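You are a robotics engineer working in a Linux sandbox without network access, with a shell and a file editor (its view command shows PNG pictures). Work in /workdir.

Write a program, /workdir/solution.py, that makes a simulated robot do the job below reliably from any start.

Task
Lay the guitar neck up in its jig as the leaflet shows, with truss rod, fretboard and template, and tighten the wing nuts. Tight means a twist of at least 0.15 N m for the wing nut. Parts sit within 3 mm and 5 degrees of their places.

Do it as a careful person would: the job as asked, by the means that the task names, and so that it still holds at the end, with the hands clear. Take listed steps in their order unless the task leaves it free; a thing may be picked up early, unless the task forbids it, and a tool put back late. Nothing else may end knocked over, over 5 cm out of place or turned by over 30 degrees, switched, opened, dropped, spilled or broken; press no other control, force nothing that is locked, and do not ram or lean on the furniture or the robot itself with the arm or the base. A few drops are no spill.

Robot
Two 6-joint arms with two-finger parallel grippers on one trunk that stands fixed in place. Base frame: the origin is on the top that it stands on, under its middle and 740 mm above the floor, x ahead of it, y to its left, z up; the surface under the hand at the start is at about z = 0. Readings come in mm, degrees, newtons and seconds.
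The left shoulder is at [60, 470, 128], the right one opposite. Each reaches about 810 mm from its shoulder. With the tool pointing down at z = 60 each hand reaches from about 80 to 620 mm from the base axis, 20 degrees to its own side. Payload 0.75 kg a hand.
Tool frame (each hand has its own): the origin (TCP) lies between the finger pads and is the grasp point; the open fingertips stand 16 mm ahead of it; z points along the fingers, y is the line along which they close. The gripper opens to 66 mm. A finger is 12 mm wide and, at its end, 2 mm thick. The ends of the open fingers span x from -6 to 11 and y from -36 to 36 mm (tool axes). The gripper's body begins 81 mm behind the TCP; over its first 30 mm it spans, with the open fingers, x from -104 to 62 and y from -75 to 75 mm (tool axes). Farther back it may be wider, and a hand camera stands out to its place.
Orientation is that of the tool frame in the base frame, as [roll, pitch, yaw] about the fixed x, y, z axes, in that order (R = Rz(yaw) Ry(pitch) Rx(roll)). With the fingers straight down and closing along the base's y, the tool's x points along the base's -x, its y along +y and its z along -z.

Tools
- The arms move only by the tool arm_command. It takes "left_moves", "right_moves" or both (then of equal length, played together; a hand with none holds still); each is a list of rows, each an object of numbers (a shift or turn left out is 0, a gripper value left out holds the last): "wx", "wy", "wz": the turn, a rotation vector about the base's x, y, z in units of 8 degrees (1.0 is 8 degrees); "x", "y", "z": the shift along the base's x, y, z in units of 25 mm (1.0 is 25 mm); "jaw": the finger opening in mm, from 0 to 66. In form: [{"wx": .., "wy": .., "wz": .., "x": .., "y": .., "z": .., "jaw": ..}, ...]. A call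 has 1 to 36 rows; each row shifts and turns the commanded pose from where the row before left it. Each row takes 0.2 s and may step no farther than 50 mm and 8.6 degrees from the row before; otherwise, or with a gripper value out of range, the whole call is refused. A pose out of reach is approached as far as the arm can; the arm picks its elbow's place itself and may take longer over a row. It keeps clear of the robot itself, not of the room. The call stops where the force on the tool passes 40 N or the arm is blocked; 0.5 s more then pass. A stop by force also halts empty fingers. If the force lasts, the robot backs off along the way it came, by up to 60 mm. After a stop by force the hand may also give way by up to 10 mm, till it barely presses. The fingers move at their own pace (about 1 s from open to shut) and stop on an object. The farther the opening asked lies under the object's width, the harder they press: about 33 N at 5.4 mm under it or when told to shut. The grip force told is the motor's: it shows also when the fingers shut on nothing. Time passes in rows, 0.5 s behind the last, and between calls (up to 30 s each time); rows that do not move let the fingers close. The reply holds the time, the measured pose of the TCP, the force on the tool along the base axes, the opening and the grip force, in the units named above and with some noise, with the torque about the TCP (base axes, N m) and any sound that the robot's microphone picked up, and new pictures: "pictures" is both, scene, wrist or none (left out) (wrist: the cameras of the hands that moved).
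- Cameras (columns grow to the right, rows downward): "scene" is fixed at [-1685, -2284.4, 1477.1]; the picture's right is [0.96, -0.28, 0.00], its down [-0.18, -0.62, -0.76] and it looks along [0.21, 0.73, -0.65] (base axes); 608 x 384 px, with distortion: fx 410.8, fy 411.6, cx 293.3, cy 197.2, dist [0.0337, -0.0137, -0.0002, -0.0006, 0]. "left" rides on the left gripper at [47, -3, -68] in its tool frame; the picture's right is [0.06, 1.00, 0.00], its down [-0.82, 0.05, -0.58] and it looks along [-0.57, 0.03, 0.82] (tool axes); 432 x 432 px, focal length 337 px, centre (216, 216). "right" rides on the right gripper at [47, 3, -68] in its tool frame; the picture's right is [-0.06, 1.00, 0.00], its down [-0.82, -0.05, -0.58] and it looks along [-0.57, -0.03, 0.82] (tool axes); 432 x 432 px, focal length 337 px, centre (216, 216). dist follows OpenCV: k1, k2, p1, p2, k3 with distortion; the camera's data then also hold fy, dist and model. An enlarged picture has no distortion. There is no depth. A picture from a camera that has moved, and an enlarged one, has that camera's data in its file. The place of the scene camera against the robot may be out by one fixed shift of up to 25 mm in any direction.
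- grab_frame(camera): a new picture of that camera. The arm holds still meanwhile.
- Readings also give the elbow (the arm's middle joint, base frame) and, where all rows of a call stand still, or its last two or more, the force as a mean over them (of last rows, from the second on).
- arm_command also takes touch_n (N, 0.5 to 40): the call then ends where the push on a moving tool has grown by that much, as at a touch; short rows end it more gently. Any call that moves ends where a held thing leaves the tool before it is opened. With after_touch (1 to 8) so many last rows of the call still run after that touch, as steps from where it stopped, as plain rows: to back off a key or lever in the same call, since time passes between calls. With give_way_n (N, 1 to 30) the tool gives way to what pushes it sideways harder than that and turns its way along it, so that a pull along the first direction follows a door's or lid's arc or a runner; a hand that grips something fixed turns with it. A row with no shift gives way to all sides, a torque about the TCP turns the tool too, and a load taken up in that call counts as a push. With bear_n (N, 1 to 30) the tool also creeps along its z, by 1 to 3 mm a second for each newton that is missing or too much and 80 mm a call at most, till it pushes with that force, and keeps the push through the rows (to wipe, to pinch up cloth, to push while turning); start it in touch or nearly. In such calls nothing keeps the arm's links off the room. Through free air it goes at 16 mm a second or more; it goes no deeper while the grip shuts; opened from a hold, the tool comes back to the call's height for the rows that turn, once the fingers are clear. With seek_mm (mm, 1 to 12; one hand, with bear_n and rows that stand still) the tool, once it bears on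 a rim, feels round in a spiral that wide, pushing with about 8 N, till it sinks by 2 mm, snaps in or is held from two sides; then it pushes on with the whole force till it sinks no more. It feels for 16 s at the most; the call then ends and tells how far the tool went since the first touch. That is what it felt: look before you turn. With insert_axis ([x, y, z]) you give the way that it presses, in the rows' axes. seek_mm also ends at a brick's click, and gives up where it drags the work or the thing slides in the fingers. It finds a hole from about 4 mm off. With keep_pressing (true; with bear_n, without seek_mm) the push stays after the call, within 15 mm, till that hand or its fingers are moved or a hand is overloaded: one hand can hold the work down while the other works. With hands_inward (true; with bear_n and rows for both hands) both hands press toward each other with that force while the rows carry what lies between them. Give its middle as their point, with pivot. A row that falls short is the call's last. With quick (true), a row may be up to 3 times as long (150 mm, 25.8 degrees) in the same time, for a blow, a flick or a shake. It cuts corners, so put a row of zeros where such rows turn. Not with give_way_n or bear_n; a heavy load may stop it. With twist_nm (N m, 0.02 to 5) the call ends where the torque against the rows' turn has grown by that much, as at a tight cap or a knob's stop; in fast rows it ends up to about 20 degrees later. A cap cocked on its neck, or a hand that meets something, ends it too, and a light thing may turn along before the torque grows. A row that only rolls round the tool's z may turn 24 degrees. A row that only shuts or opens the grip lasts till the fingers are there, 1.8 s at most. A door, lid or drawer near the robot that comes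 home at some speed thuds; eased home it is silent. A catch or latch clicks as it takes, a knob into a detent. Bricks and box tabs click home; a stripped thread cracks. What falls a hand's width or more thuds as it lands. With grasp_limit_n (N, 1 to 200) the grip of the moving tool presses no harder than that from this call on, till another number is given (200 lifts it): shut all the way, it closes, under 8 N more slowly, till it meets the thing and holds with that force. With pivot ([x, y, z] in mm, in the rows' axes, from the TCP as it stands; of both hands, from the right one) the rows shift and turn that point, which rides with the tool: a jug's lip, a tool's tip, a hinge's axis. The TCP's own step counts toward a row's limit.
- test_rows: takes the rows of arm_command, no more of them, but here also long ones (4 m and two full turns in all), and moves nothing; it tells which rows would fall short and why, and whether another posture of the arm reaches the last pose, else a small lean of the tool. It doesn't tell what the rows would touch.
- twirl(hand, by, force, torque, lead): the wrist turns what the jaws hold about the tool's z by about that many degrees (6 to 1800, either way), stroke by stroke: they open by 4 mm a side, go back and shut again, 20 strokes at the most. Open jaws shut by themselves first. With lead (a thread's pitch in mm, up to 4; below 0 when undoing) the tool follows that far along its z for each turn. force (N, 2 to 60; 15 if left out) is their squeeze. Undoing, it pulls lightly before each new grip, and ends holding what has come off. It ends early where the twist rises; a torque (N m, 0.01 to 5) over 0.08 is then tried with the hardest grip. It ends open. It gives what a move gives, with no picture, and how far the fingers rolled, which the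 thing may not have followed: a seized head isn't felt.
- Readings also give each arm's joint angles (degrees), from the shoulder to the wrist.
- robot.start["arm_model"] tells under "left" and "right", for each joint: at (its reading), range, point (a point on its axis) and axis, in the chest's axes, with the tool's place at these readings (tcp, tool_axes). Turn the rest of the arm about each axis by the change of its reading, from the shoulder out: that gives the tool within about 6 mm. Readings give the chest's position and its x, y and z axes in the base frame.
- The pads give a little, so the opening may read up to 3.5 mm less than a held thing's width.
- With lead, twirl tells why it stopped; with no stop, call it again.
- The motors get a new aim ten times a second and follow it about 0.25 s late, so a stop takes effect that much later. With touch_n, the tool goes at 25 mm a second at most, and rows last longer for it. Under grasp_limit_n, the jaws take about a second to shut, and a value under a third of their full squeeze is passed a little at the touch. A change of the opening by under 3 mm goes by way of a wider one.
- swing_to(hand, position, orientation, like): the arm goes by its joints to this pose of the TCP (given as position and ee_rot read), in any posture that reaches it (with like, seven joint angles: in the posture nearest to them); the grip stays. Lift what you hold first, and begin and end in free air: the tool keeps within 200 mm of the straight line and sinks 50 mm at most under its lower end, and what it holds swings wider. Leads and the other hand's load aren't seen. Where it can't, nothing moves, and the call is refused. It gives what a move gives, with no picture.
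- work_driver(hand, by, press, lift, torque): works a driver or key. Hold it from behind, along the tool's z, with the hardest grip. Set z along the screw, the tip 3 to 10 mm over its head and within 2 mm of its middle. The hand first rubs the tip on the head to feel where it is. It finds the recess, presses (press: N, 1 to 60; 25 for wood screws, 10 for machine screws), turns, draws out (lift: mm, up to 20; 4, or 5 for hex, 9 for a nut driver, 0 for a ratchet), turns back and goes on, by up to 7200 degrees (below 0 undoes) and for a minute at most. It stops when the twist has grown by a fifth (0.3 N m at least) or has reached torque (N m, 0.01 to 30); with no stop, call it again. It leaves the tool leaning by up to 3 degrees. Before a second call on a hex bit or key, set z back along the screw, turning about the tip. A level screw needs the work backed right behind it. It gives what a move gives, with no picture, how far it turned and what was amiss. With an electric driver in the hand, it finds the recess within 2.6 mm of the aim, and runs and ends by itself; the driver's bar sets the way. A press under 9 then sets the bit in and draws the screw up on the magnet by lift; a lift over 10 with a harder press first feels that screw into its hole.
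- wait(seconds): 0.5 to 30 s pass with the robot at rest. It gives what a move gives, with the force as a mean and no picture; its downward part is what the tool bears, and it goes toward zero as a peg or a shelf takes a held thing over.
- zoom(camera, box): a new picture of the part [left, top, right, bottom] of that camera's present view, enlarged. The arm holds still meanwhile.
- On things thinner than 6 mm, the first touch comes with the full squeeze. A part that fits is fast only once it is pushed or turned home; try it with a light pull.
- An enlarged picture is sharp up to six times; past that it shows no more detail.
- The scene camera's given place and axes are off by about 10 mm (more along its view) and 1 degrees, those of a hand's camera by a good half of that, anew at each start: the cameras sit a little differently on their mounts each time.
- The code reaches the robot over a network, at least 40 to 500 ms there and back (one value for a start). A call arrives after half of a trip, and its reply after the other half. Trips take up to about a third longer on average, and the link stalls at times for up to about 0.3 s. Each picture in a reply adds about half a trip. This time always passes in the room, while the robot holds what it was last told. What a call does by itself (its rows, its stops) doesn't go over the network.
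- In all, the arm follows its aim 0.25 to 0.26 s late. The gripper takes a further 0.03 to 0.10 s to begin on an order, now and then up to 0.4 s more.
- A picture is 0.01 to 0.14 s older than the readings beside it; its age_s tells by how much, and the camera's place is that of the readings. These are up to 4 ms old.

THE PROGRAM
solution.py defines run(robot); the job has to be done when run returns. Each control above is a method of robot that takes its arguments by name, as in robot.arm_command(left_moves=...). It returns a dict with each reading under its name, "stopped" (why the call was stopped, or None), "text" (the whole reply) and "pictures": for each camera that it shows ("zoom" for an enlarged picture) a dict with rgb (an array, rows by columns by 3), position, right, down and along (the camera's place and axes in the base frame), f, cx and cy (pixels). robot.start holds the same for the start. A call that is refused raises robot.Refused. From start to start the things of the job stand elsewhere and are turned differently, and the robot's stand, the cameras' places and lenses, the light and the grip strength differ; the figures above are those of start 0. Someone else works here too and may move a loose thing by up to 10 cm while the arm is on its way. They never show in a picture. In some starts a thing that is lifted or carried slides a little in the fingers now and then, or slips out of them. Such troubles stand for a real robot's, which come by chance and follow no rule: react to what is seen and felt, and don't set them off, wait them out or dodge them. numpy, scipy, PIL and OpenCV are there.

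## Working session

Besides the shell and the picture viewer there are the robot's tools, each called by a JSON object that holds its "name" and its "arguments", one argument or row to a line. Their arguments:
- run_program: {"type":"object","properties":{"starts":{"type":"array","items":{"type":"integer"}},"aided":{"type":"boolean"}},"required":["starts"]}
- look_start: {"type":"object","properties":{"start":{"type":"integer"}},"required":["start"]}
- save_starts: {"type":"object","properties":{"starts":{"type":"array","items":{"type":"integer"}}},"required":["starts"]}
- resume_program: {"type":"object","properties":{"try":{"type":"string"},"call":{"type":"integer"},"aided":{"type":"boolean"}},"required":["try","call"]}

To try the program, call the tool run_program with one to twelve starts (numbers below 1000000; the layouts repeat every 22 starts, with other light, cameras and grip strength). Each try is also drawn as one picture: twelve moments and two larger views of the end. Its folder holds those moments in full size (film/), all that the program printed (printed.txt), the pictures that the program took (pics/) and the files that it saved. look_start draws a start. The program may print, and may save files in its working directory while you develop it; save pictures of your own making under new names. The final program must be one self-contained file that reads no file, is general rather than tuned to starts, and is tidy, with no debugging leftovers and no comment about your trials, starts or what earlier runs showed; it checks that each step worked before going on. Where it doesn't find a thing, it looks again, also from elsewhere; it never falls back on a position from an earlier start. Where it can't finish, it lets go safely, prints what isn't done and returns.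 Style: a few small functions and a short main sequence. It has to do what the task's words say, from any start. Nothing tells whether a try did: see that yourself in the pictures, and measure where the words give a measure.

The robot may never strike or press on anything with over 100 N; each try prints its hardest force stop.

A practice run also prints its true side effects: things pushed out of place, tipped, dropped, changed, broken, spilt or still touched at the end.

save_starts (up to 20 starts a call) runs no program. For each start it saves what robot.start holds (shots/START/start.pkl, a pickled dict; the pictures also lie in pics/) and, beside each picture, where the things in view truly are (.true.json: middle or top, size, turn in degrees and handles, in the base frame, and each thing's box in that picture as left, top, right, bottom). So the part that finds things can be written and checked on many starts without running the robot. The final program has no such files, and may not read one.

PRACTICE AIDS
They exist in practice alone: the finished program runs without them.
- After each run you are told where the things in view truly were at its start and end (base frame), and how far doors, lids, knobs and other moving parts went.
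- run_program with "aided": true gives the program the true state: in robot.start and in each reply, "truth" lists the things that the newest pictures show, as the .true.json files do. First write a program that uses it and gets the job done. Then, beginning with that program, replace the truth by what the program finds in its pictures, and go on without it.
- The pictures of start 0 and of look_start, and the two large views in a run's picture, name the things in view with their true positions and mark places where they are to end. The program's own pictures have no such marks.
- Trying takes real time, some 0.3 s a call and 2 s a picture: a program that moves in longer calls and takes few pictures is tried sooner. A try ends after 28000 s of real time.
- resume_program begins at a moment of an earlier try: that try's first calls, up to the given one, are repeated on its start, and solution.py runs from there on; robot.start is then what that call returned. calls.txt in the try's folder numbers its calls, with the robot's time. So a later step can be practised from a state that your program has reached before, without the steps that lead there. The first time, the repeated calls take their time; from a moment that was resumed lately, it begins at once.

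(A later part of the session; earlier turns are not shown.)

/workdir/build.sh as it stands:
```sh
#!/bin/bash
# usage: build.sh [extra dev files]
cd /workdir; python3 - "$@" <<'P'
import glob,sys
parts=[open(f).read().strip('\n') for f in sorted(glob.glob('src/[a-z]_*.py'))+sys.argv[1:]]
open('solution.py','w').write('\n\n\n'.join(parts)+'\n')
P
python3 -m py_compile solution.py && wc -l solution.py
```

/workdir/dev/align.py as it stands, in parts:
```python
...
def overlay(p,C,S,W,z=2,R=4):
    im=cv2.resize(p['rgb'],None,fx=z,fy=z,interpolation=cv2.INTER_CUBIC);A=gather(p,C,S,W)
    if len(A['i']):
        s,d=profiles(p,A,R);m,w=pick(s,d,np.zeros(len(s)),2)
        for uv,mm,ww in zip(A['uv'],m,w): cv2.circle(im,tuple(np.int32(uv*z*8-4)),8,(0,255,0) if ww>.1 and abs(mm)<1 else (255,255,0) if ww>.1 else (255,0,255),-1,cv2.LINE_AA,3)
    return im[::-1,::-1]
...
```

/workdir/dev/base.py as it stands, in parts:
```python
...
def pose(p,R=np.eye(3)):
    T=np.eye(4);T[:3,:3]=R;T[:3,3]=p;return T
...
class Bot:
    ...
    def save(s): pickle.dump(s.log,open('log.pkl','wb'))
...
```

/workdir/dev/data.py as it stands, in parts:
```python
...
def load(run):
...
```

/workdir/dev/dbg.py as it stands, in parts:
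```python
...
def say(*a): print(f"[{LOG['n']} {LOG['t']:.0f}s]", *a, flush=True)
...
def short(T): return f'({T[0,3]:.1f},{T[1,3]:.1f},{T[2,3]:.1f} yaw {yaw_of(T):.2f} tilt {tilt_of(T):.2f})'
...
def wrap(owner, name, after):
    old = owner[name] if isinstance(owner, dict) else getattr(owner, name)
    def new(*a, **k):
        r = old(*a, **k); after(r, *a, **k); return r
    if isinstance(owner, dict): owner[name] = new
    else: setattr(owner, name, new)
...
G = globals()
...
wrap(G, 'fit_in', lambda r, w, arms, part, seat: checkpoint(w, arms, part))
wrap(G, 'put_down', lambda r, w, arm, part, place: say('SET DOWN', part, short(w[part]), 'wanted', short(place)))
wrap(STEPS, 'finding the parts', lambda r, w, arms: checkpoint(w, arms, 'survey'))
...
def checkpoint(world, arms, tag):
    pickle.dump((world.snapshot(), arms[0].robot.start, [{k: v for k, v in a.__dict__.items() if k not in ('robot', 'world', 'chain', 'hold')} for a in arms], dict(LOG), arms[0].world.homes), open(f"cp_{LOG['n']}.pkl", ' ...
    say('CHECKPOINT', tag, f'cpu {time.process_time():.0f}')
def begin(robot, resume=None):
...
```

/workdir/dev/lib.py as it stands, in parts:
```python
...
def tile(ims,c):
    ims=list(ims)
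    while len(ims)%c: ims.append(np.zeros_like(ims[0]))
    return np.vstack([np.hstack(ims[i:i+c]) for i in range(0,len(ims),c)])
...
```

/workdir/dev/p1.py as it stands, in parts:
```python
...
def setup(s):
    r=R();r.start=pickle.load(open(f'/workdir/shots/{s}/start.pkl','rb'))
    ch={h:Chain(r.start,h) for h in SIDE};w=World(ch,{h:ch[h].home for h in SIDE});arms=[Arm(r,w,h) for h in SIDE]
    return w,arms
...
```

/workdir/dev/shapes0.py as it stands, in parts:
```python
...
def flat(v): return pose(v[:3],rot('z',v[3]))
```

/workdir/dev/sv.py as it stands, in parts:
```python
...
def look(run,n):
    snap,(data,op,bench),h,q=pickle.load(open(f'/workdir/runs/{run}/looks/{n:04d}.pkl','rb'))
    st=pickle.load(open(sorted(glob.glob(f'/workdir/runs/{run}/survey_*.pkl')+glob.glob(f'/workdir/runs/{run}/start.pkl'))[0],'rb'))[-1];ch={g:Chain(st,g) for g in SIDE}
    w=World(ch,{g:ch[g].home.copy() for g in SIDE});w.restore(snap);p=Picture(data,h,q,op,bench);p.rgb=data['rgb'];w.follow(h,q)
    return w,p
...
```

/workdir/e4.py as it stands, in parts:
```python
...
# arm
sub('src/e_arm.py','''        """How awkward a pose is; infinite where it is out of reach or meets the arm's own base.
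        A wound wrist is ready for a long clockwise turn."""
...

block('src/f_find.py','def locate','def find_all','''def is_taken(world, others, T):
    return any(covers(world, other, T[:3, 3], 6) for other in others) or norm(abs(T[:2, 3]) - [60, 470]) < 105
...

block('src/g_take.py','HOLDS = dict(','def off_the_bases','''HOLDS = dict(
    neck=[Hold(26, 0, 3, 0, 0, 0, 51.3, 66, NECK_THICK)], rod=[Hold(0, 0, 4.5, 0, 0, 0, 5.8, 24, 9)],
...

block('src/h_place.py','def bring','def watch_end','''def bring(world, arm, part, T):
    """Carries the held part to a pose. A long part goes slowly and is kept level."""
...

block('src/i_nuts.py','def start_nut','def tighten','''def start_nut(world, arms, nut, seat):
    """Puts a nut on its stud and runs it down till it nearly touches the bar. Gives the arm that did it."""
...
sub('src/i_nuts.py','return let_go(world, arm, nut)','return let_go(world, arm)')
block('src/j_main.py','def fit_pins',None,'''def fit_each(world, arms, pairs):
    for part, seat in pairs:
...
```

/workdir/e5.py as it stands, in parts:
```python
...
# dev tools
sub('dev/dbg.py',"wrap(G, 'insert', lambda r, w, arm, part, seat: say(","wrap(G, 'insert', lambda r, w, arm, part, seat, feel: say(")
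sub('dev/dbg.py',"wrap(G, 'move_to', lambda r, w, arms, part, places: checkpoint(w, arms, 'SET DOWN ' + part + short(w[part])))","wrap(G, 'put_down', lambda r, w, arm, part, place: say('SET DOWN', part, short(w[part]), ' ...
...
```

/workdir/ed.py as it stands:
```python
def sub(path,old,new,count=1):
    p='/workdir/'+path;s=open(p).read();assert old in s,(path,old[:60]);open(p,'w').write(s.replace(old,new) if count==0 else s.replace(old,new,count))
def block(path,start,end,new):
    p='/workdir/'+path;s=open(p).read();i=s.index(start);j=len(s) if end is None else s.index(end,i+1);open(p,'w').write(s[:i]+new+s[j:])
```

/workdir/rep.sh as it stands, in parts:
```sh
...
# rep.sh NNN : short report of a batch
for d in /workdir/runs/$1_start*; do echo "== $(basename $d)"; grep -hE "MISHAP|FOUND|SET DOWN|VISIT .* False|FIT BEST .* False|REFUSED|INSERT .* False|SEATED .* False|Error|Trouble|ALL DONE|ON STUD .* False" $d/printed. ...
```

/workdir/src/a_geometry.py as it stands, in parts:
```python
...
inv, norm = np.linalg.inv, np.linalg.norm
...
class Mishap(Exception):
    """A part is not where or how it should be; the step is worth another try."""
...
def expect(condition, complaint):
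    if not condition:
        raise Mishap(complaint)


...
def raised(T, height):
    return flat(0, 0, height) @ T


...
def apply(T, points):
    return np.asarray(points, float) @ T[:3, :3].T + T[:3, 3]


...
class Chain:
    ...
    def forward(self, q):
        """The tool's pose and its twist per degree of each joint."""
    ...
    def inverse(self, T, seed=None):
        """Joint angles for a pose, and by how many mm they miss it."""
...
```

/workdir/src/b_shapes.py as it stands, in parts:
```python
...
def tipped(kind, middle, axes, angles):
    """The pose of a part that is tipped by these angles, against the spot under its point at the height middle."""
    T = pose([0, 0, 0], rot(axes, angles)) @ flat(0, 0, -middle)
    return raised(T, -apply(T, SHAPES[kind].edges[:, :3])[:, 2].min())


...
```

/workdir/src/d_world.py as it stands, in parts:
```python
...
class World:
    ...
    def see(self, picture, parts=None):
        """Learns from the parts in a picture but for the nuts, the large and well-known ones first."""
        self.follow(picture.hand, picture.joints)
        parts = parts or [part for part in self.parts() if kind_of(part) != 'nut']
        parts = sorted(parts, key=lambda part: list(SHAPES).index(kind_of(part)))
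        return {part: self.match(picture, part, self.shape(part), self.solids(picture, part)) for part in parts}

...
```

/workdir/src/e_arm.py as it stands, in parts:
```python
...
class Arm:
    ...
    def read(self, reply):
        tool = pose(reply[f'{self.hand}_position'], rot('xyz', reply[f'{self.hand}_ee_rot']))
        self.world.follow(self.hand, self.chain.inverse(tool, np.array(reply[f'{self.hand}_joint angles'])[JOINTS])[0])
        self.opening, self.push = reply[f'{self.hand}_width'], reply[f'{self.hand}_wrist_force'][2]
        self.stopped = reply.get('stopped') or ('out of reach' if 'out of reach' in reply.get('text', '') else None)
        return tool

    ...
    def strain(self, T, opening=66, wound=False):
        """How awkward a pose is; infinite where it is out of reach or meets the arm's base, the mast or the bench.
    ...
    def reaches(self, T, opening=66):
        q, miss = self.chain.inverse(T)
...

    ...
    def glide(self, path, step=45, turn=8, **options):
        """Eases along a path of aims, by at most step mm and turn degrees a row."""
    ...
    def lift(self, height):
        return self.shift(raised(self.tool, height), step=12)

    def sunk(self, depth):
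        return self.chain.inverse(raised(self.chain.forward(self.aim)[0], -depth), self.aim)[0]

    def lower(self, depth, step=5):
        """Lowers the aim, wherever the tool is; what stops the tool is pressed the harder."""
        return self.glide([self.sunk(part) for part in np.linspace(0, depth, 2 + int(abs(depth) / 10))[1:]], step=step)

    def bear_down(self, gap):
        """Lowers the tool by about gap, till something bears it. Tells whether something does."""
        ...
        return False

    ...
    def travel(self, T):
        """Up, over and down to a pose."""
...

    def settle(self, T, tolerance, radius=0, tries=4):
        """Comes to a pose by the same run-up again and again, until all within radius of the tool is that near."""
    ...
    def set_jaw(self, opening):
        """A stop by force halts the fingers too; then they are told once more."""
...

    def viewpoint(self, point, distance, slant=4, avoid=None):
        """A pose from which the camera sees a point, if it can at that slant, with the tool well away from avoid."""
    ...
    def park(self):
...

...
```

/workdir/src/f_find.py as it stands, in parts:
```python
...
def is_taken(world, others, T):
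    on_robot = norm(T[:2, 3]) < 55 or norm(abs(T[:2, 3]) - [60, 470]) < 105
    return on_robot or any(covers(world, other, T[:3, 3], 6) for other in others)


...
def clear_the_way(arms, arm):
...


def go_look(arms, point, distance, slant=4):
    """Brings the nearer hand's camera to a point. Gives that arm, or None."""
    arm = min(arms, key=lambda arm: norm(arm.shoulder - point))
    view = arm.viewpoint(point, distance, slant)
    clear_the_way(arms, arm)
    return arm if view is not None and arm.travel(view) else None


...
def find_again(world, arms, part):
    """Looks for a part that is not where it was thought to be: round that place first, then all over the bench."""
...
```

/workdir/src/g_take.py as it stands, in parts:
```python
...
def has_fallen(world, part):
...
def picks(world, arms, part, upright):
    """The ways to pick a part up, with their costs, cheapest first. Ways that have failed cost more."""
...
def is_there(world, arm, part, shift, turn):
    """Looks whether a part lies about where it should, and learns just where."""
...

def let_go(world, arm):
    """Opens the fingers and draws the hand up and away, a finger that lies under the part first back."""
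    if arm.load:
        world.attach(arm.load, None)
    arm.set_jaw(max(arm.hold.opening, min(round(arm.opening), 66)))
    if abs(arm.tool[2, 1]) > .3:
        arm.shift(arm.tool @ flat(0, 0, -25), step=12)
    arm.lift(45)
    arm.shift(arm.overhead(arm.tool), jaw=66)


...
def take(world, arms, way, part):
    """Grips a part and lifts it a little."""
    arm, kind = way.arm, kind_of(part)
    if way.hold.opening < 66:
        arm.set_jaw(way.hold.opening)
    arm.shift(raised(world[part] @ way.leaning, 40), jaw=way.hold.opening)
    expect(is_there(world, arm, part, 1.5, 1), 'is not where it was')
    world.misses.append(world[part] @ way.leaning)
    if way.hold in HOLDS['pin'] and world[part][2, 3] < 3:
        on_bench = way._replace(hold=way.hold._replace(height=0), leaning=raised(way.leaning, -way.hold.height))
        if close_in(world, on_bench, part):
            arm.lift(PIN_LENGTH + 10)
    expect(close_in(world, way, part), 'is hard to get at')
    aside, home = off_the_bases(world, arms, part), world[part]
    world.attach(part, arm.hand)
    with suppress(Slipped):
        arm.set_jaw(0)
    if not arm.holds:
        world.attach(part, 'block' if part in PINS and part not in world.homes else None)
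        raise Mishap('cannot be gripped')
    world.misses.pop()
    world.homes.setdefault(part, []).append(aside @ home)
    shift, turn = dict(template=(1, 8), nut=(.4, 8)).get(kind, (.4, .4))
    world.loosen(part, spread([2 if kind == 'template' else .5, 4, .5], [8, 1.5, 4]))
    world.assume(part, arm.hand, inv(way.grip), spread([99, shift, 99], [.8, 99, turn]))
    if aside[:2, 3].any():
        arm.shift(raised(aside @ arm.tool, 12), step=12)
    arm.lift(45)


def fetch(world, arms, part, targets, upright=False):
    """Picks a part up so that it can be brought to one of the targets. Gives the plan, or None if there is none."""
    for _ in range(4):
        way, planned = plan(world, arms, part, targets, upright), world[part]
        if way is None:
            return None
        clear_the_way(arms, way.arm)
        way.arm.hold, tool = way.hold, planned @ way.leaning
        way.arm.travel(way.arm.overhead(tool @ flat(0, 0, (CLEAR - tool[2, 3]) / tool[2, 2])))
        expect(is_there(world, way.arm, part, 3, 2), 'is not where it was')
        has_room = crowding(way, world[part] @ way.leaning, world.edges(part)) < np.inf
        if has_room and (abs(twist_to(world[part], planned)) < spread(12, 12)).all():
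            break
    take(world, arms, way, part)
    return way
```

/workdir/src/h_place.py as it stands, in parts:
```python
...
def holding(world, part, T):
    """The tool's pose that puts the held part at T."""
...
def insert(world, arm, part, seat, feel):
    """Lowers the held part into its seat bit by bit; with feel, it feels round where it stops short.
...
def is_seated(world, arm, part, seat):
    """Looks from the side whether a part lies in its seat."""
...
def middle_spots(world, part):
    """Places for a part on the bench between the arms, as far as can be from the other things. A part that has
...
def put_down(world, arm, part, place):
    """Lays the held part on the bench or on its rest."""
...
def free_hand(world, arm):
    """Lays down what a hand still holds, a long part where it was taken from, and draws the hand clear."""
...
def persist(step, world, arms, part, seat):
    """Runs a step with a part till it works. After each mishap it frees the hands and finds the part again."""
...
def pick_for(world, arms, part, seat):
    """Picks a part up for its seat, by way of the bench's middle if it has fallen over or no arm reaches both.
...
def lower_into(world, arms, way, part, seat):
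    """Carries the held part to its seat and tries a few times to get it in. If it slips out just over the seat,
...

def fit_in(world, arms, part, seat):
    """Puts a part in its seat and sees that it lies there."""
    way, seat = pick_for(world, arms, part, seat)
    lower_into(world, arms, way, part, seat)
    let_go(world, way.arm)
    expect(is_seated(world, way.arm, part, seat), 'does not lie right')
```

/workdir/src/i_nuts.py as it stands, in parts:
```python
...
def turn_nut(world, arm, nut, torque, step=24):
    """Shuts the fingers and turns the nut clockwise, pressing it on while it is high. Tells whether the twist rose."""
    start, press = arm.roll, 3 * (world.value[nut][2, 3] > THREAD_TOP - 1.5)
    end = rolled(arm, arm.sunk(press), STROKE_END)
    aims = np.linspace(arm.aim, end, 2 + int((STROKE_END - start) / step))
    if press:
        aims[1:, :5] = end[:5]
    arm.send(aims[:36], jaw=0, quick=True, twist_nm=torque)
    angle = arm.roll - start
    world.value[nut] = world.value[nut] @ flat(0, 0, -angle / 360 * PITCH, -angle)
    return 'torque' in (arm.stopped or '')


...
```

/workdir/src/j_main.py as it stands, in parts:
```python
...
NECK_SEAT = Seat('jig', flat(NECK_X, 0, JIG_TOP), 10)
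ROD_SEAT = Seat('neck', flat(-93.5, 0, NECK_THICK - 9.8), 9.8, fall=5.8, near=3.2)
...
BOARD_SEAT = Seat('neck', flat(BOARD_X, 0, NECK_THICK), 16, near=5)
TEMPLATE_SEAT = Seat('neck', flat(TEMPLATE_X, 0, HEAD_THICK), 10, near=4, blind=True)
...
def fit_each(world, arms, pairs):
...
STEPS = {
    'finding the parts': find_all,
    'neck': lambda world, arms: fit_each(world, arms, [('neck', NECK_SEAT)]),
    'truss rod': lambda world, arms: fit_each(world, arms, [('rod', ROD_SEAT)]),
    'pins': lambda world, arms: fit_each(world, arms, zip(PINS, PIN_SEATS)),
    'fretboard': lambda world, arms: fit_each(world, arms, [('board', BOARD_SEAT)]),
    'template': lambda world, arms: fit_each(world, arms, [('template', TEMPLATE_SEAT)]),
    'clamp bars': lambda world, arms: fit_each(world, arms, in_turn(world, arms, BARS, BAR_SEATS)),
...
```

```bash
cd /workdir && cat > /tmp/t2.py <<'E'
exec(open('/workdir/dev/sv.py').read())
ims=[]
for run,n in (('025_start17',743),('025_start17',737),('026_start0',291),('026_start5',191)):
    w,p=look(run,n)
    ims.append(overlay(w,p,1.1,'before'))
    print(w.see(p))
    ims.append(overlay(w,p,1.1,'after'))
save('a.png',tile(ims,4))
E
OMP_NUM_THREADS=1 python3 /tmp/t2.py
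```

```text
{'jig': np.float64(0.42542433298292903), 'neck': np.float64(0.7868537966822179), 'rod': None, 'board': np.float64(0.9999999999999994), 'template': None, 'bar 0': np.float64(0.03918692223944702), 'bar 1': None, 'block': None, 'pin 0': None, 'pin 1': None}
{'jig': np.float64(0.4992012036968235), 'neck': np.float64(0.7603296002403278), 'rod': None, 'board': np.float64(0.9999999999999956), 'template': None, 'bar 0': None, 'bar 1': np.float64(0.9999999999999761), 'block': None, 'pin 0': None, 'pin 1': None}
{'jig': np.float64(0.9999999999999869), 'neck': None, 'rod': None, 'board': np.float64(0.9999999999999971), 'template': None, 'bar 0': np.float64(0.999999999999999), 'bar 1': None, 'block': None, 'pin 0': None, 'pin 1': None}
{'jig': np.float64(0.4450334338542281), 'neck': np.float64(0.9122706275219818), 'rod': np.float64(0.972680630137813), 'board': np.float64(0.9569821086774937), 'template': None, 'bar 0': np.float64(0.9999999999998911), 'bar 1': np.float64(0.9999999999999961), 'block': None, 'pin 0': None, 'pin 1': None}
```

View /workdir/pics/a.png

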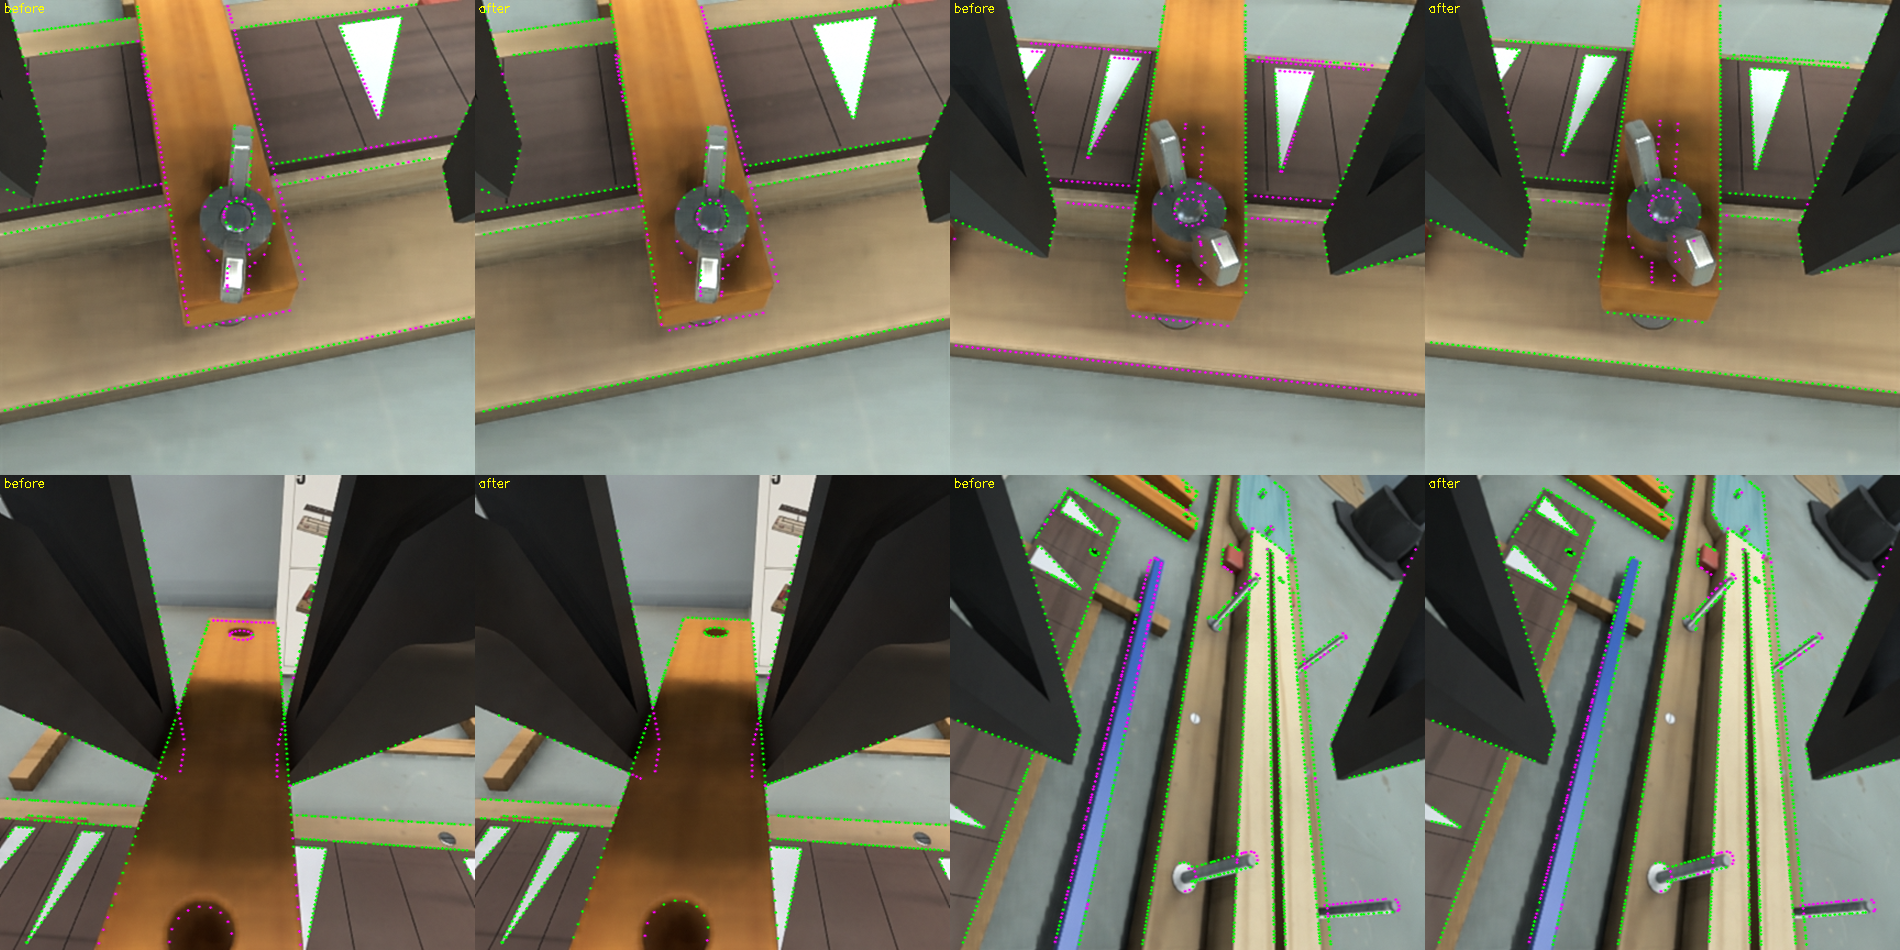

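```bash
cd /workdir && cat > /tmp/e3.py <<'E'
import sys; sys.path.insert(0,'/workdir')
from ed import *
e='src/e_arm.py'
sub(e,"""    def sunk(self, depth):
        return self.chain.inverse(raised(self.chain.forward(self.aim)[0], -depth), self.aim)[0]
""","""    def nudged(self, distance, way=(0, 0, -1)):
        return self.chain.inverse(pose(np.multiply(way, distance)) @ self.chain.forward(self.aim)[0], self.aim)[0]
""")
sub(e,"""        return self.glide([self.sunk(part) for part in np.linspace(0, depth, 2 + int(abs(depth) / 10))[1:]], step=step)
""","""        return self.glide([self.nudged(bit) for bit in np.linspace(0, depth, 2 + int(abs(depth) / 10))[1:]], step=step)
""")
sub('src/i_nuts.py',"arm.sunk(press)","arm.nudged(press)")
f='src/f_find.py'
sub(f,"""def go_look(arms, point, distance, slant=4):
    \"\"\"Brings the nearer hand's camera to a point. Gives that arm, or None.\"\"\"
    arm = min(arms, key=lambda arm: norm(arm.shoulder - point))
    view = arm.viewpoint(point, distance, slant)
    clear_the_way(arms, arm)
""","""def call_arm(arms, point):
    \"\"\"The arm that is nearer to a point; the other one makes way.\"\"\"
    arm = min(arms, key=lambda arm: norm(arm.shoulder - point))
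    clear_the_way(arms, arm)
    return arm


def go_look(arms, point, distance, slant=4):
    \"\"\"Brings the nearer hand's camera to a point. Gives that arm, or None.\"\"\"
    arm = call_arm(arms, point)
    view = arm.viewpoint(point, distance, slant)
""")
sub(f,"norm(abs(T[:2, 3]) - [60, 470]) < 105","norm(abs(T[:2, 3]) - [60, 470]) < 95")
g='src/g_take.py'
sub(g,"""def let_go(world, arm):""","""def make_sure(world, way, part, shift, turn):
    \"\"\"Looks for a part that is about to be picked. If it does not show, the next try had better come another way.\"\"\"
    if not is_there(world, way.arm, part, shift, turn):
        world.misses.append(world[part] @ way.leaning)
        raise Mishap('is not where it was')


def let_go(world, arm):""")
sub(g,"    expect(is_there(world, arm, part, 1.5, 1), 'is not where it was')\n","    make_sure(world, way, part, 1.5, 1)\n")
sub(g,"        expect(is_there(world, way.arm, part, 3, 2), 'is not where it was')\n","        make_sure(world, way, part, 3, 2)\n")
h='src/h_place.py'
block(h,"def fit_in(",None,'''def put_in(world, arms, part, seat):
    """Puts a part in its seat and lets go. Gives the arm that did it, and the seat as the part is turned."""
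    way, seat = pick_for(world, arms, part, seat)
    lower_into(world, arms, way, part, seat)
    let_go(world, way.arm)
    return way.arm, seat


def fit_in(world, arms, part, seat):
    arm, seat = put_in(world, arms, part, seat)
    expect(is_seated(world, arm, part, seat), 'does not lie right')


def rub(world, arms, rod):
    """Presses the shut fingers on the rod and draws it to and fro along its length."""
    way = picks(world, arms, rod, False)[0][1]
    arm, tool = way.arm, raised(world[rod] @ way.grip, way.hold.top - way.hold.height)
    clear_the_way(arms, arm)
    arm.set_jaw(0)
    if arm.travel(raised(tool, 20)) and arm.settle(raised(tool, 8), .8) and arm.bear_down(8):
        arm.glide([arm.nudged(stroke, world[rod][:3, 0]) for stroke in (-8, 8)], step=2)
    arm.lift(45)
    arm.set_jaw(66)


def rub_in(world, arms, rod, seat):
    """Sees whether the rod lies in its slot. Where an end has caught on the rim, it rubs the rod in."""
    for tries_left in reversed(range(3)):
        if is_seated(world, call_arm(arms, world[rod][:3, 3]), rod, seat):
            return True
        _, aside, above = (world.value[rod] - seat.pose)[:3, 3]
        if not tries_left or abs(aside) > 2 or above < 2:
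            return False
        rub(world, arms, rod)


def fit_rod(world, arms, rod, seat):
    """Drops the rod into its slot, unless it has fallen in already."""
    if (abs(apply(inv(world[seat.base] @ seat.pose) @ world[rod], [(-200, 0, 4), (200, 0, 4)])[:, 1]) < 12).all():
        if rub_in(world, arms, rod, seat):
            return
        find_again(world, arms, rod)
    put_in(world, arms, rod, seat)
    expect(rub_in(world, arms, rod, seat), 'does not lie right')
''')
sub('src/j_main.py',"fit_each(world, arms, [('rod', ROD_SEAT)])","persist(fit_rod, world, arms, 'rod', ROD_SEAT)")
sub('src/j_main.py',"fit_each(world, arms, [('neck', NECK_SEAT)])","persist(fit_in, world, arms, 'neck', NECK_SEAT)")
sub('src/j_main.py',"fit_each(world, arms, [('board', BOARD_SEAT)])","persist(fit_in, world, arms, 'board', BOARD_SEAT)")
sub('src/j_main.py',"fit_each(world, arms, [('template', TEMPLATE_SEAT)])","persist(fit_in, world, arms, 'template', TEMPLATE_SEAT)")
sub('dev/dbg.py',"wrap(G, 'put_down'","wrap(G, 'fit_rod', lambda r, w, arms, part, seat: checkpoint(w, arms, part))\nwrap(G, 'rub', lambda r, w, arms, part: say('RUBBED'))\nwrap(G, 'put_down'")
E
python3 /tmp/e3.py; sed -i 's/SET DOWN|/SET DOWN|RUBBED|/' rep.sh; grep -n "sunk" src/* dev/dbg.py dev/fake.py; awk 'length>120' src/*; cat dev/fake.py | head -60
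```

```text
# dry run against a crude stand-in robot, only to catch coding errors before a real try
import runpy,pickle,sys,os,numpy as np
os.makedirs('/tmp/fake',exist_ok=True);os.chdir('/tmp/fake')
S=runpy.run_path('/workdir/solution.py');G=S['run'].__globals__;globals().update({k:v for k,v in G.items() if not k.startswith('__')})
class Refused(Exception): pass
class Fake:
    Refused=Refused
    def __init__(s):
        s.start=pickle.load(open('/workdir/shots/0/start.pkl','rb'));s.ch={h:Chain(s.start,h) for h in SIDE};s.q={h:s.ch[h].home.copy() for h in SIDE};s.w={h:66 for h in SIDE};s.t=0;s.width=6
    def reply(s):
        r=dict(stopped=None,text='',time=s.t,pictures={})
        for h in SIDE:
            T=s.ch[h].forward(s.q[h])[0];r.update({h+'_position':T[:3,3],h+'_ee_rot':Rotation.from_matrix(T[:3,:3]).as_euler('xyz',degrees=True),h+'_joint angles':np.insert(s.q[h],2,0),h+'_width':s.w[h],h+'_wrist_force':[0,0,0],h+'_moment':[0,0,0]})
        return r
    def arm_command(s,**k):
        for h in SIDE:
            rows=k.get(h+'_moves',[]);assert len(rows)<=36
            for r in rows:
                d=np.array([r.get(a,0) for a in('x','y','z','wx','wy','wz')])*np.r_[[25]*3,[np.radians(8)]*3];m=3 if k.get('quick') else 1
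                assert norm(d[:3])<50*m and np.degrees(norm(d[3:]))<8.6*m,d
                s.q[h],miss=s.ch[h].inverse(moved(s.ch[h].forward(s.q[h])[0],d),s.q[h]);s.t+=.2
                if miss>1 or abs(s.q[h][5])>175: print('FAKE miss',miss,s.q[h])
                if 'jaw' in r: s.w[h]=max(r['jaw'],s.width);s.t+=.5
        s.t+=.8;r=s.reply()
        if 'twist_nm' in k:
            s.n=getattr(s,'n',0)+1
            if s.n>41 and (s.n%2 or k['twist_nm']>.25): r['stopped']='the torque grew'
        return r
    def test_rows(s,**k): assert len(list(k.values())[0])<=36;return dict(text='ok')
    def twirl(s,**k): return s.reply()
    def swing_to(s,hand,position,orientation,like): s.q[hand]=np.array(like)[JOINTS];s.t+=2;return s.reply()
    def grab_frame(s,camera,key=None):
        C=s.ch[camera].forward(s.q[camera])[0]@given_mount(camera);p=dict(s.start['pictures'][camera]);p.update(position=C[:3,3],right=C[:3,0],down=C[:3,1],along=C[:3,2]);s.t+=1;return dict(pictures={key or camera:p},text='')
    def zoom(s,camera,box): assert min(box)>=0 and max(box)<=432;return s.grab_frame(camera,'zoom')
R=Fake()
L={'0':dict(jig=(368,165,-90),neck=(237,136,-89),board=(536,351,-90),rod=(473,351,-90),template=(486,-149,-90),block=(378,-266,-69),bar0=(626,-204,58),bar1=(515,47,-86),nut0=(348,555,33),nut1=(402,608,105),nut2=(190,330,0),nut3=(75,620,40)),
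'1':dict(jig=(368,-35,-90),neck=(145,-12,89),board=(536,150,-90),rod=(473,150,-90),template=(560,-380,-69),block=(233,-484,-100),bar0=(658,-300,155),bar1=(260,-146,178),nut0=(608,231,64),nut1=(185,500,105),nut2=(301,410,0),nut3=(75,620,40))}[sys.argv[1]]
def locate(w,p,parts,*a,**k):
    for part in parts:
        if part not in w.parts(): x,y,a=L[part.replace(' ','')];w.put(part,flat(x,y,LIES_AT.get(part,0),a),spread(1,1))
    return []
G['locate']=locate;World.see_nut=lambda *a:True;World.see=lambda s,p,parts=None:{n:1. for n in s.parts()};World.match=lambda *a:1.;G['overlay']=lambda *a:np.zeros((4,4,3),np.uint8)
_t=G['take']
def take(w,a,way,part): R.width=way.hold.width;return _t(w,a,way,part)
G['take']=take
if len(sys.argv)>2: G['which']=lambda r:int(sys.argv[2])
S['run'](R)
```

```bash
cd /workdir && grep -n -A4 "def which" dev/*.py | head -30; tail -30 runs/026_start0/printed.txt | cut -c1-200 | head -40; ls runs/026_start0 | head -30; cat dev/x5.py | head -40
```

```text
dev/x2.py:29:def which(robot):
dev/x2.py-30-    return min(range(22), key=lambda s: norm(np.subtract(STARTS[s], robot.start['left_position'])))
dev/x2.py-31-def run(robot):
dev/x2.py-32-    world, arms = begin(robot); s = which(robot); say('start', s)
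dev/x2.py-33-    try:
[713 1272s] look left jig:0.35 board:1.00 bar 0:1.00
[713 1272s] sweep 0.55 [0 2] (0.0,0.0,0.0 yaw 0.00 tilt 0.00)
[713 1272s]    nut True jig (-205.0,46.1,61.9 yaw -80.13 tilt 0.02)
[713 1272s]     TRUE nut 3 [414.0, 370.0, 71.0] yaw -171.0 tilt 0 z [62.0, 80.0] est (409.5,371.1,62.0 yaw -170.16 tilt 0.04)
[713 1272s] ON STUD nut 3 True z 0.3 TRUE bar 0 [369.0, 369.0, 54.0] yaw -90.0 tilt 0 z [46.0, 62.0] est (364.6,370.2,45.5 yaw 89.97 tilt 0.08)
[715 1276s] settle left [ 0.58 -0.9   0.83 -0.05 -0.03 -0.03] lag [-0.49  0.16  0.28 -0.02 -0.01 -0.52]
[716 1281s] NOTE arm_command stopped in row 8 (left hand): the torque grew by the amount asked; the commanded pose is now the measured one stopped in row 8 (left hand): the torque grew by the amount a
[716 1281s] TURN nut 3 0.2 True z -0.1 tool [409.82 371.55  80.93] give [0. 0. 0. 0. 0. 0.] F [1.0, -0.1, 0.3] M [0.04, -0.08, -0.27] w 12.3 roll 113.5
[717 1282s] jaw 54 tool [409.42 371.66  80.94] give [-0.4   0.1  -0.    0.06  0.08  0.4 ] F [-0.2, 0.3, -0.3] M [-0.02, -0.07, -0.04] w 54.0
[718 1282s] look left jig:0.37 board:0.97 bar 0:0.57
[718 1282s] sweep 0.51 [ 0 -3] (0.0,0.0,0.0 yaw 20.00 tilt 0.00)
[718 1282s]    nut True jig (-205.0,46.1,60.4 yaw 164.23 tilt 0.03)
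[718 1282s]     TRUE nut 3 [414.0, 370.0, 71.0] yaw 75.0 tilt 0 z [62.0, 80.0] est (409.5,371.1,60.5 yaw 74.20 tilt 0.05)
[718 1282s] ON STUD nut 3 True z -1.2 TRUE bar 0 [369.0, 369.0, 54.0] yaw -90.0 tilt 0 z [46.0, 62.0] est (364.6,370.2,45.5 yaw 89.96 tilt 0.06)
[719 1284s] jaw 54 tool [410.02 371.91  81.53] give [-0.4   0.1  -0.    0.06  0.08  0.4 ] F [-0.8, 0.5, -1.5] M [0.01, -0.02, -0.06] w 54.0
[720 1286s] lift 20.0 tool [413.95 371.55 106.93] give [-2.44 -0.92 -8.06  0.24  1.45  0.3 ] F [-0.6, 0.0, -3.8] M [-0.01, -0.11, -0.02] w 54.0
[724 1293s] settle left [-0.09 -1.06  0.55 -0.01  0.22 -0.12] lag [-0.29  0.28  0.07 -0.18  0.01 -0.23]
[725 1298s] NOTE arm_command stopped in row 15 (left hand): the torque grew by the amount asked; the commanded pose is now the measured one stopped in row 15 (left hand): the torque grew by the amount
[725 1298s] TURN nut 3 0.3 True z -1.2 tool [409.01 370.84  81.62] give [0. 0. 0. 0. 0. 0.] F [0.7, 0.1, -1.0] M [0.05, -0.06, 0.0] w 12.5 roll -60.8
[726 1300s] jaw 54 tool [408.31 371.05  81.74] give [-0.7   0.2   0.1   0.07  0.21 -0.  ] F [-3.0, 1.1, -1.0] M [-0.01, -0.09, -0.01] w 53.6
[727 1300s] look left jig:0.37 board:1.00 bar 0:1.00
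[727 1300s] sweep 0.38 [1 2] (0.0,0.0,0.0 yaw 24.00 tilt 0.00)
[727 1300s]    nut True jig (-205.1,46.0,61.1 yaw 162.56 tilt 0.02)
[727 1300s]     TRUE nut 3 [414.0, 370.0, 71.0] yaw 74.0 tilt 0 z [62.0, 80.0] est (409.5,371.1,61.2 yaw 72.53 tilt 0.05)
[727 1300s] ON STUD nut 3 True z -0.5 TRUE bar 0 [369.0, 369.0, 54.0] yaw -90.0 tilt 0 z [46.0, 62.0] est (364.6,370.2,45.5 yaw 89.96 tilt 0.07)
[728 1301s] jaw 54 tool [408.48 370.85  82.02] give [-0.5   0.2   0.2   0.07  0.21 -0.  ] F [-2.3, 0.6, -0.4] M [0.0, -0.06, 0.02] w 53.6
[729 1303s] lift 45.0 tool [412.76 371.22 132.73] give [-1.2  -0.58 -7.89  0.06  1.19  0.01] F [-0.2, 0.6, -3.3] M [-0.03, -0.09, 0.01] w 53.6
[730 1305s] CHECKPOINT TIGHT nut 3 cpu 160
[730 1305s] ALL DONE
........................................................................................................................................................................................................
calls.txt
cp_100.pkl
cp_159.pkl
cp_193.pkl
cp_22.pkl
cp_243.pkl
cp_276.pkl
cp_309.pkl
cp_360.pkl
cp_416.pkl
cp_488.pkl
cp_568.pkl
cp_644.pkl
cp_67.pkl
cp_672.pkl
cp_691.pkl
cp_710.pkl
cp_730.pkl
film.png
looks
nuts
printed.txt
solution.py
start.pkl
survey_22.pkl
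def err(world, part, seat): return deg(twist_to(world.relative(part, seat.base)[0], seat.pose))
def wiggle(arm, offsets):
    offsets = np.array(offsets, float); T, J = arm.chain.forward(arm.aim)
    angles = offsets / norm(J[:2, 3:5], axis=0)
    return [arm.aim + np.r_[0, 0, 0, a - BACKLASH[3:5] / 2, 0] for a in angles]
def rosette(arm, A=4., n=35):
    k = np.arange(1, n + 1); s = A * np.sin(np.pi * k / 2) * np.minimum(1, .6 + k / 30); th = np.pi * k / n
    return wiggle(arm, np.c_[s * np.cos(th), s * np.sin(th)]) + [arm.aim]
def raster(arm, A=4., B=3., n=35):
    k = np.arange(1, n + 1)
    return wiggle(arm, np.c_[A * np.sin(np.pi * k / 2), np.interp(k, [0, n / 3, n], [0, B, -B])]) + [arm.aim]
def bench_search(world, arms, arm, part, seat, offsets, hows):
    def touch(dx, dy):
        s = seat._replace(pose=flat(dx, dy, 0) @ seat.pose); line_up(world, arms, arm, part, s)
        arm.lower(err(world, part, seat)[2] - seat.depth + 3.5, step=3); e = err(world, part, seat); say('TOUCH', dx, dy, e, f'give {arm.give:.1f}'); return e
    def out(tag):
        e0 = err(world, part, seat); arm.lower(3); e = err(world, part, seat); say('RESULT', part, tag, 'IN' if e[2] < seat.depth - 3 else 'out', e0, e, rstate(arm)); arm.lift(28)
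    for k, (dx, dy) in enumerate(offsets):
        for how in hows:
            if not holds(arm, part): say('LOST'); return
            if touch(dx, dy)[2] > seat.depth - 2.2:
                if how == 'seek':
                    r = arm.robot.arm_command(**{arm.hand + '_moves': [{'x': 0}] * 2}, bear_n=6, seek_mm=4); arm.read(r); arm.aim, arm.adrift = world.joints[arm.hand] - arm.lag, True
                elif how == 'steps':
                    for q in rosette(arm)[:14]:
                        arm.send([q]); say('  step', err(world, part, seat), f'give {arm.give:.1f}', arm.robot.last[arm.hand + '_wrist_force'])
                else: arm.send(G[how](arm))
                out(f'{how} {dx} {dy}')
            else: out(f'direct {dx} {dy}'); break
def probe(robot, arm, rnd):
    out = []
    arm.travel(flat(300, 400 * SIDE[arm.hand], 200) @ DOWN)
    here = arm.chain.forward(arm.aim)[0]
    for k in range(150):
        tilt, lean, z = rnd.choice([0, 0, -30, -15, 15, 30]), rnd.choice([0, 0, -12, 12]), rnd.choice([19, 19, 60, 150])
        if k % 5:
            az = rnd.uniform(-100, 95) * SIDE[arm.hand]; pts = [arm.shoulder[:2] + r * np.array([np.cos(np.radians(az)), np.sin(np.radians(az))]) for r in range(270, 59, -7)]
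        else:
            y = rnd.uniform(-80, 300) * SIDE[arm.hand]; pts = [np.array([x, y]) for x in range(260, 39, -7)]; az = np.degrees(np.arctan2(*(pts[0] - arm.shoulder[:2])[::-1]))
        R = rot('z', az + rnd.uniform(-150, 150)) @ rot('xy', [lean, tilt]) @ DOWN[:3, :3]
```

```bash
cd /workdir && ls shots | tr '\n' ' '; python3 - <<'E'
import pickle
S={s:[round(float(v),1) for v in pickle.load(open(f'/workdir/shots/{s}/start.pkl','rb'))['left_position']] for s in range(20)}
open('/workdir/dev/x10.py','w').write(f'STARTS = {S}\n'+'''
def which(robot): return min(STARTS, key=lambda s: norm(np.subtract(STARTS[s], robot.start['left_position'])))
def lay_rod_on_side(world, arms):
    way = fetch(world, arms, 'rod', middle_spots(world, 'rod'))
    places = [raised(way.target @ tipped('rod', 0, 'x', a), 4) for a in (50, -50)]
    place = min(places, key=lambda T: (not way.arm.reaches(holding(world, 'rod', T), 24), way.arm.strain(holding(world, 'rod', T), 24)))
    say('TEST lay', short(place), way.arm.reaches(holding(world, 'rod', place), 24))
    put_down(world, way.arm, 'rod', place)
    find_again(world, arms, 'rod')
def run(robot):
    world, arms = begin(robot); s = which(robot); say('start', s)
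    offsets, plain = [{3: 2.5, 11: 2.5, 16: -2.8, 18: 3.5}.get(s, 0)], G['put_in']
    def off_put_in(world, arms, part, seat):
        if part == 'rod' and offsets and not has_fallen(world, part): seat = seat._replace(pose=flat(offsets.pop(), 0, 0) @ seat.pose)
        return plain(world, arms, part, seat)
    G['put_in'] = off_put_in
    try:
        for name, step in STEPS.items():
            if name == 'truss rod' and s in (11, 18):
                try: lay_rod_on_side(world, arms)
                except Mishap:
                    for arm in arms: free_hand(world, arm)
                    find_again(world, arms, 'rod')
            step(world, arms)
        say('ALL DONE')
    except Exception: traceback.print_exc()
    for arm in arms: free_hand(world, arm); arm.park()
    print('.' * 1500)
''')
E
./build.sh && OMP_NUM_THREADS=1 python3 dev/fake.py 0 && cat > /tmp/t3.py <<'E'
import sys
sys.argv=['x','0']
src=open('/workdir/dev/fake.py').read().replace("S['run'](R)","")
exec(src)
seen=[]
old=G['is_seated']
def fake_seated(w,arm,part,seat):
    r=old(w,arm,part,seat)
    if part=='rod' and len(seen)<2:
        seen.append(1);w.value['rod']=flat(0,0,4)@w.value['rod'];return False
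    return r
G['is_seated']=fake_seated
oldrub=G['rub']
def rub(*a): print('rub');oldrub(*a)
G['rub']=rub
for k in list(STEPS)[3:]: del STEPS[k]
S['run'](R)
E
OMP_NUM_THREADS=1 python3 /tmp/t3.py; ./build.sh dev/dbg.py dev/x10.py
```

```text
0 1 10 11 12 13 14 15 16 17 18 19 2 20 21 22 23 3 4 44 5 6 7 8 9 1927 solution.py
rub
rub
2088 solution.py
```

```bash
cd /workdir && python3 - <<'E'
from ed import *
block('dev/x10.py',"    offsets, plain","    try:\n        for name",'''    offsets, plain = [{3: 2.5, 11: 2.5, 16: -2.8, 18: 3.5}.get(s, 0)], G['lower_into']
    def off_lower(world, arms, way, part, seat):
        if part == 'rod' and offsets: seat = seat._replace(pose=flat(offsets.pop(), 0, 0) @ seat.pose)
        return plain(world, arms, way, part, seat)
    G['lower_into'] = off_lower
''')
E
./build.sh dev/dbg.py dev/x10.py
```

```text
2088 solution.py
```

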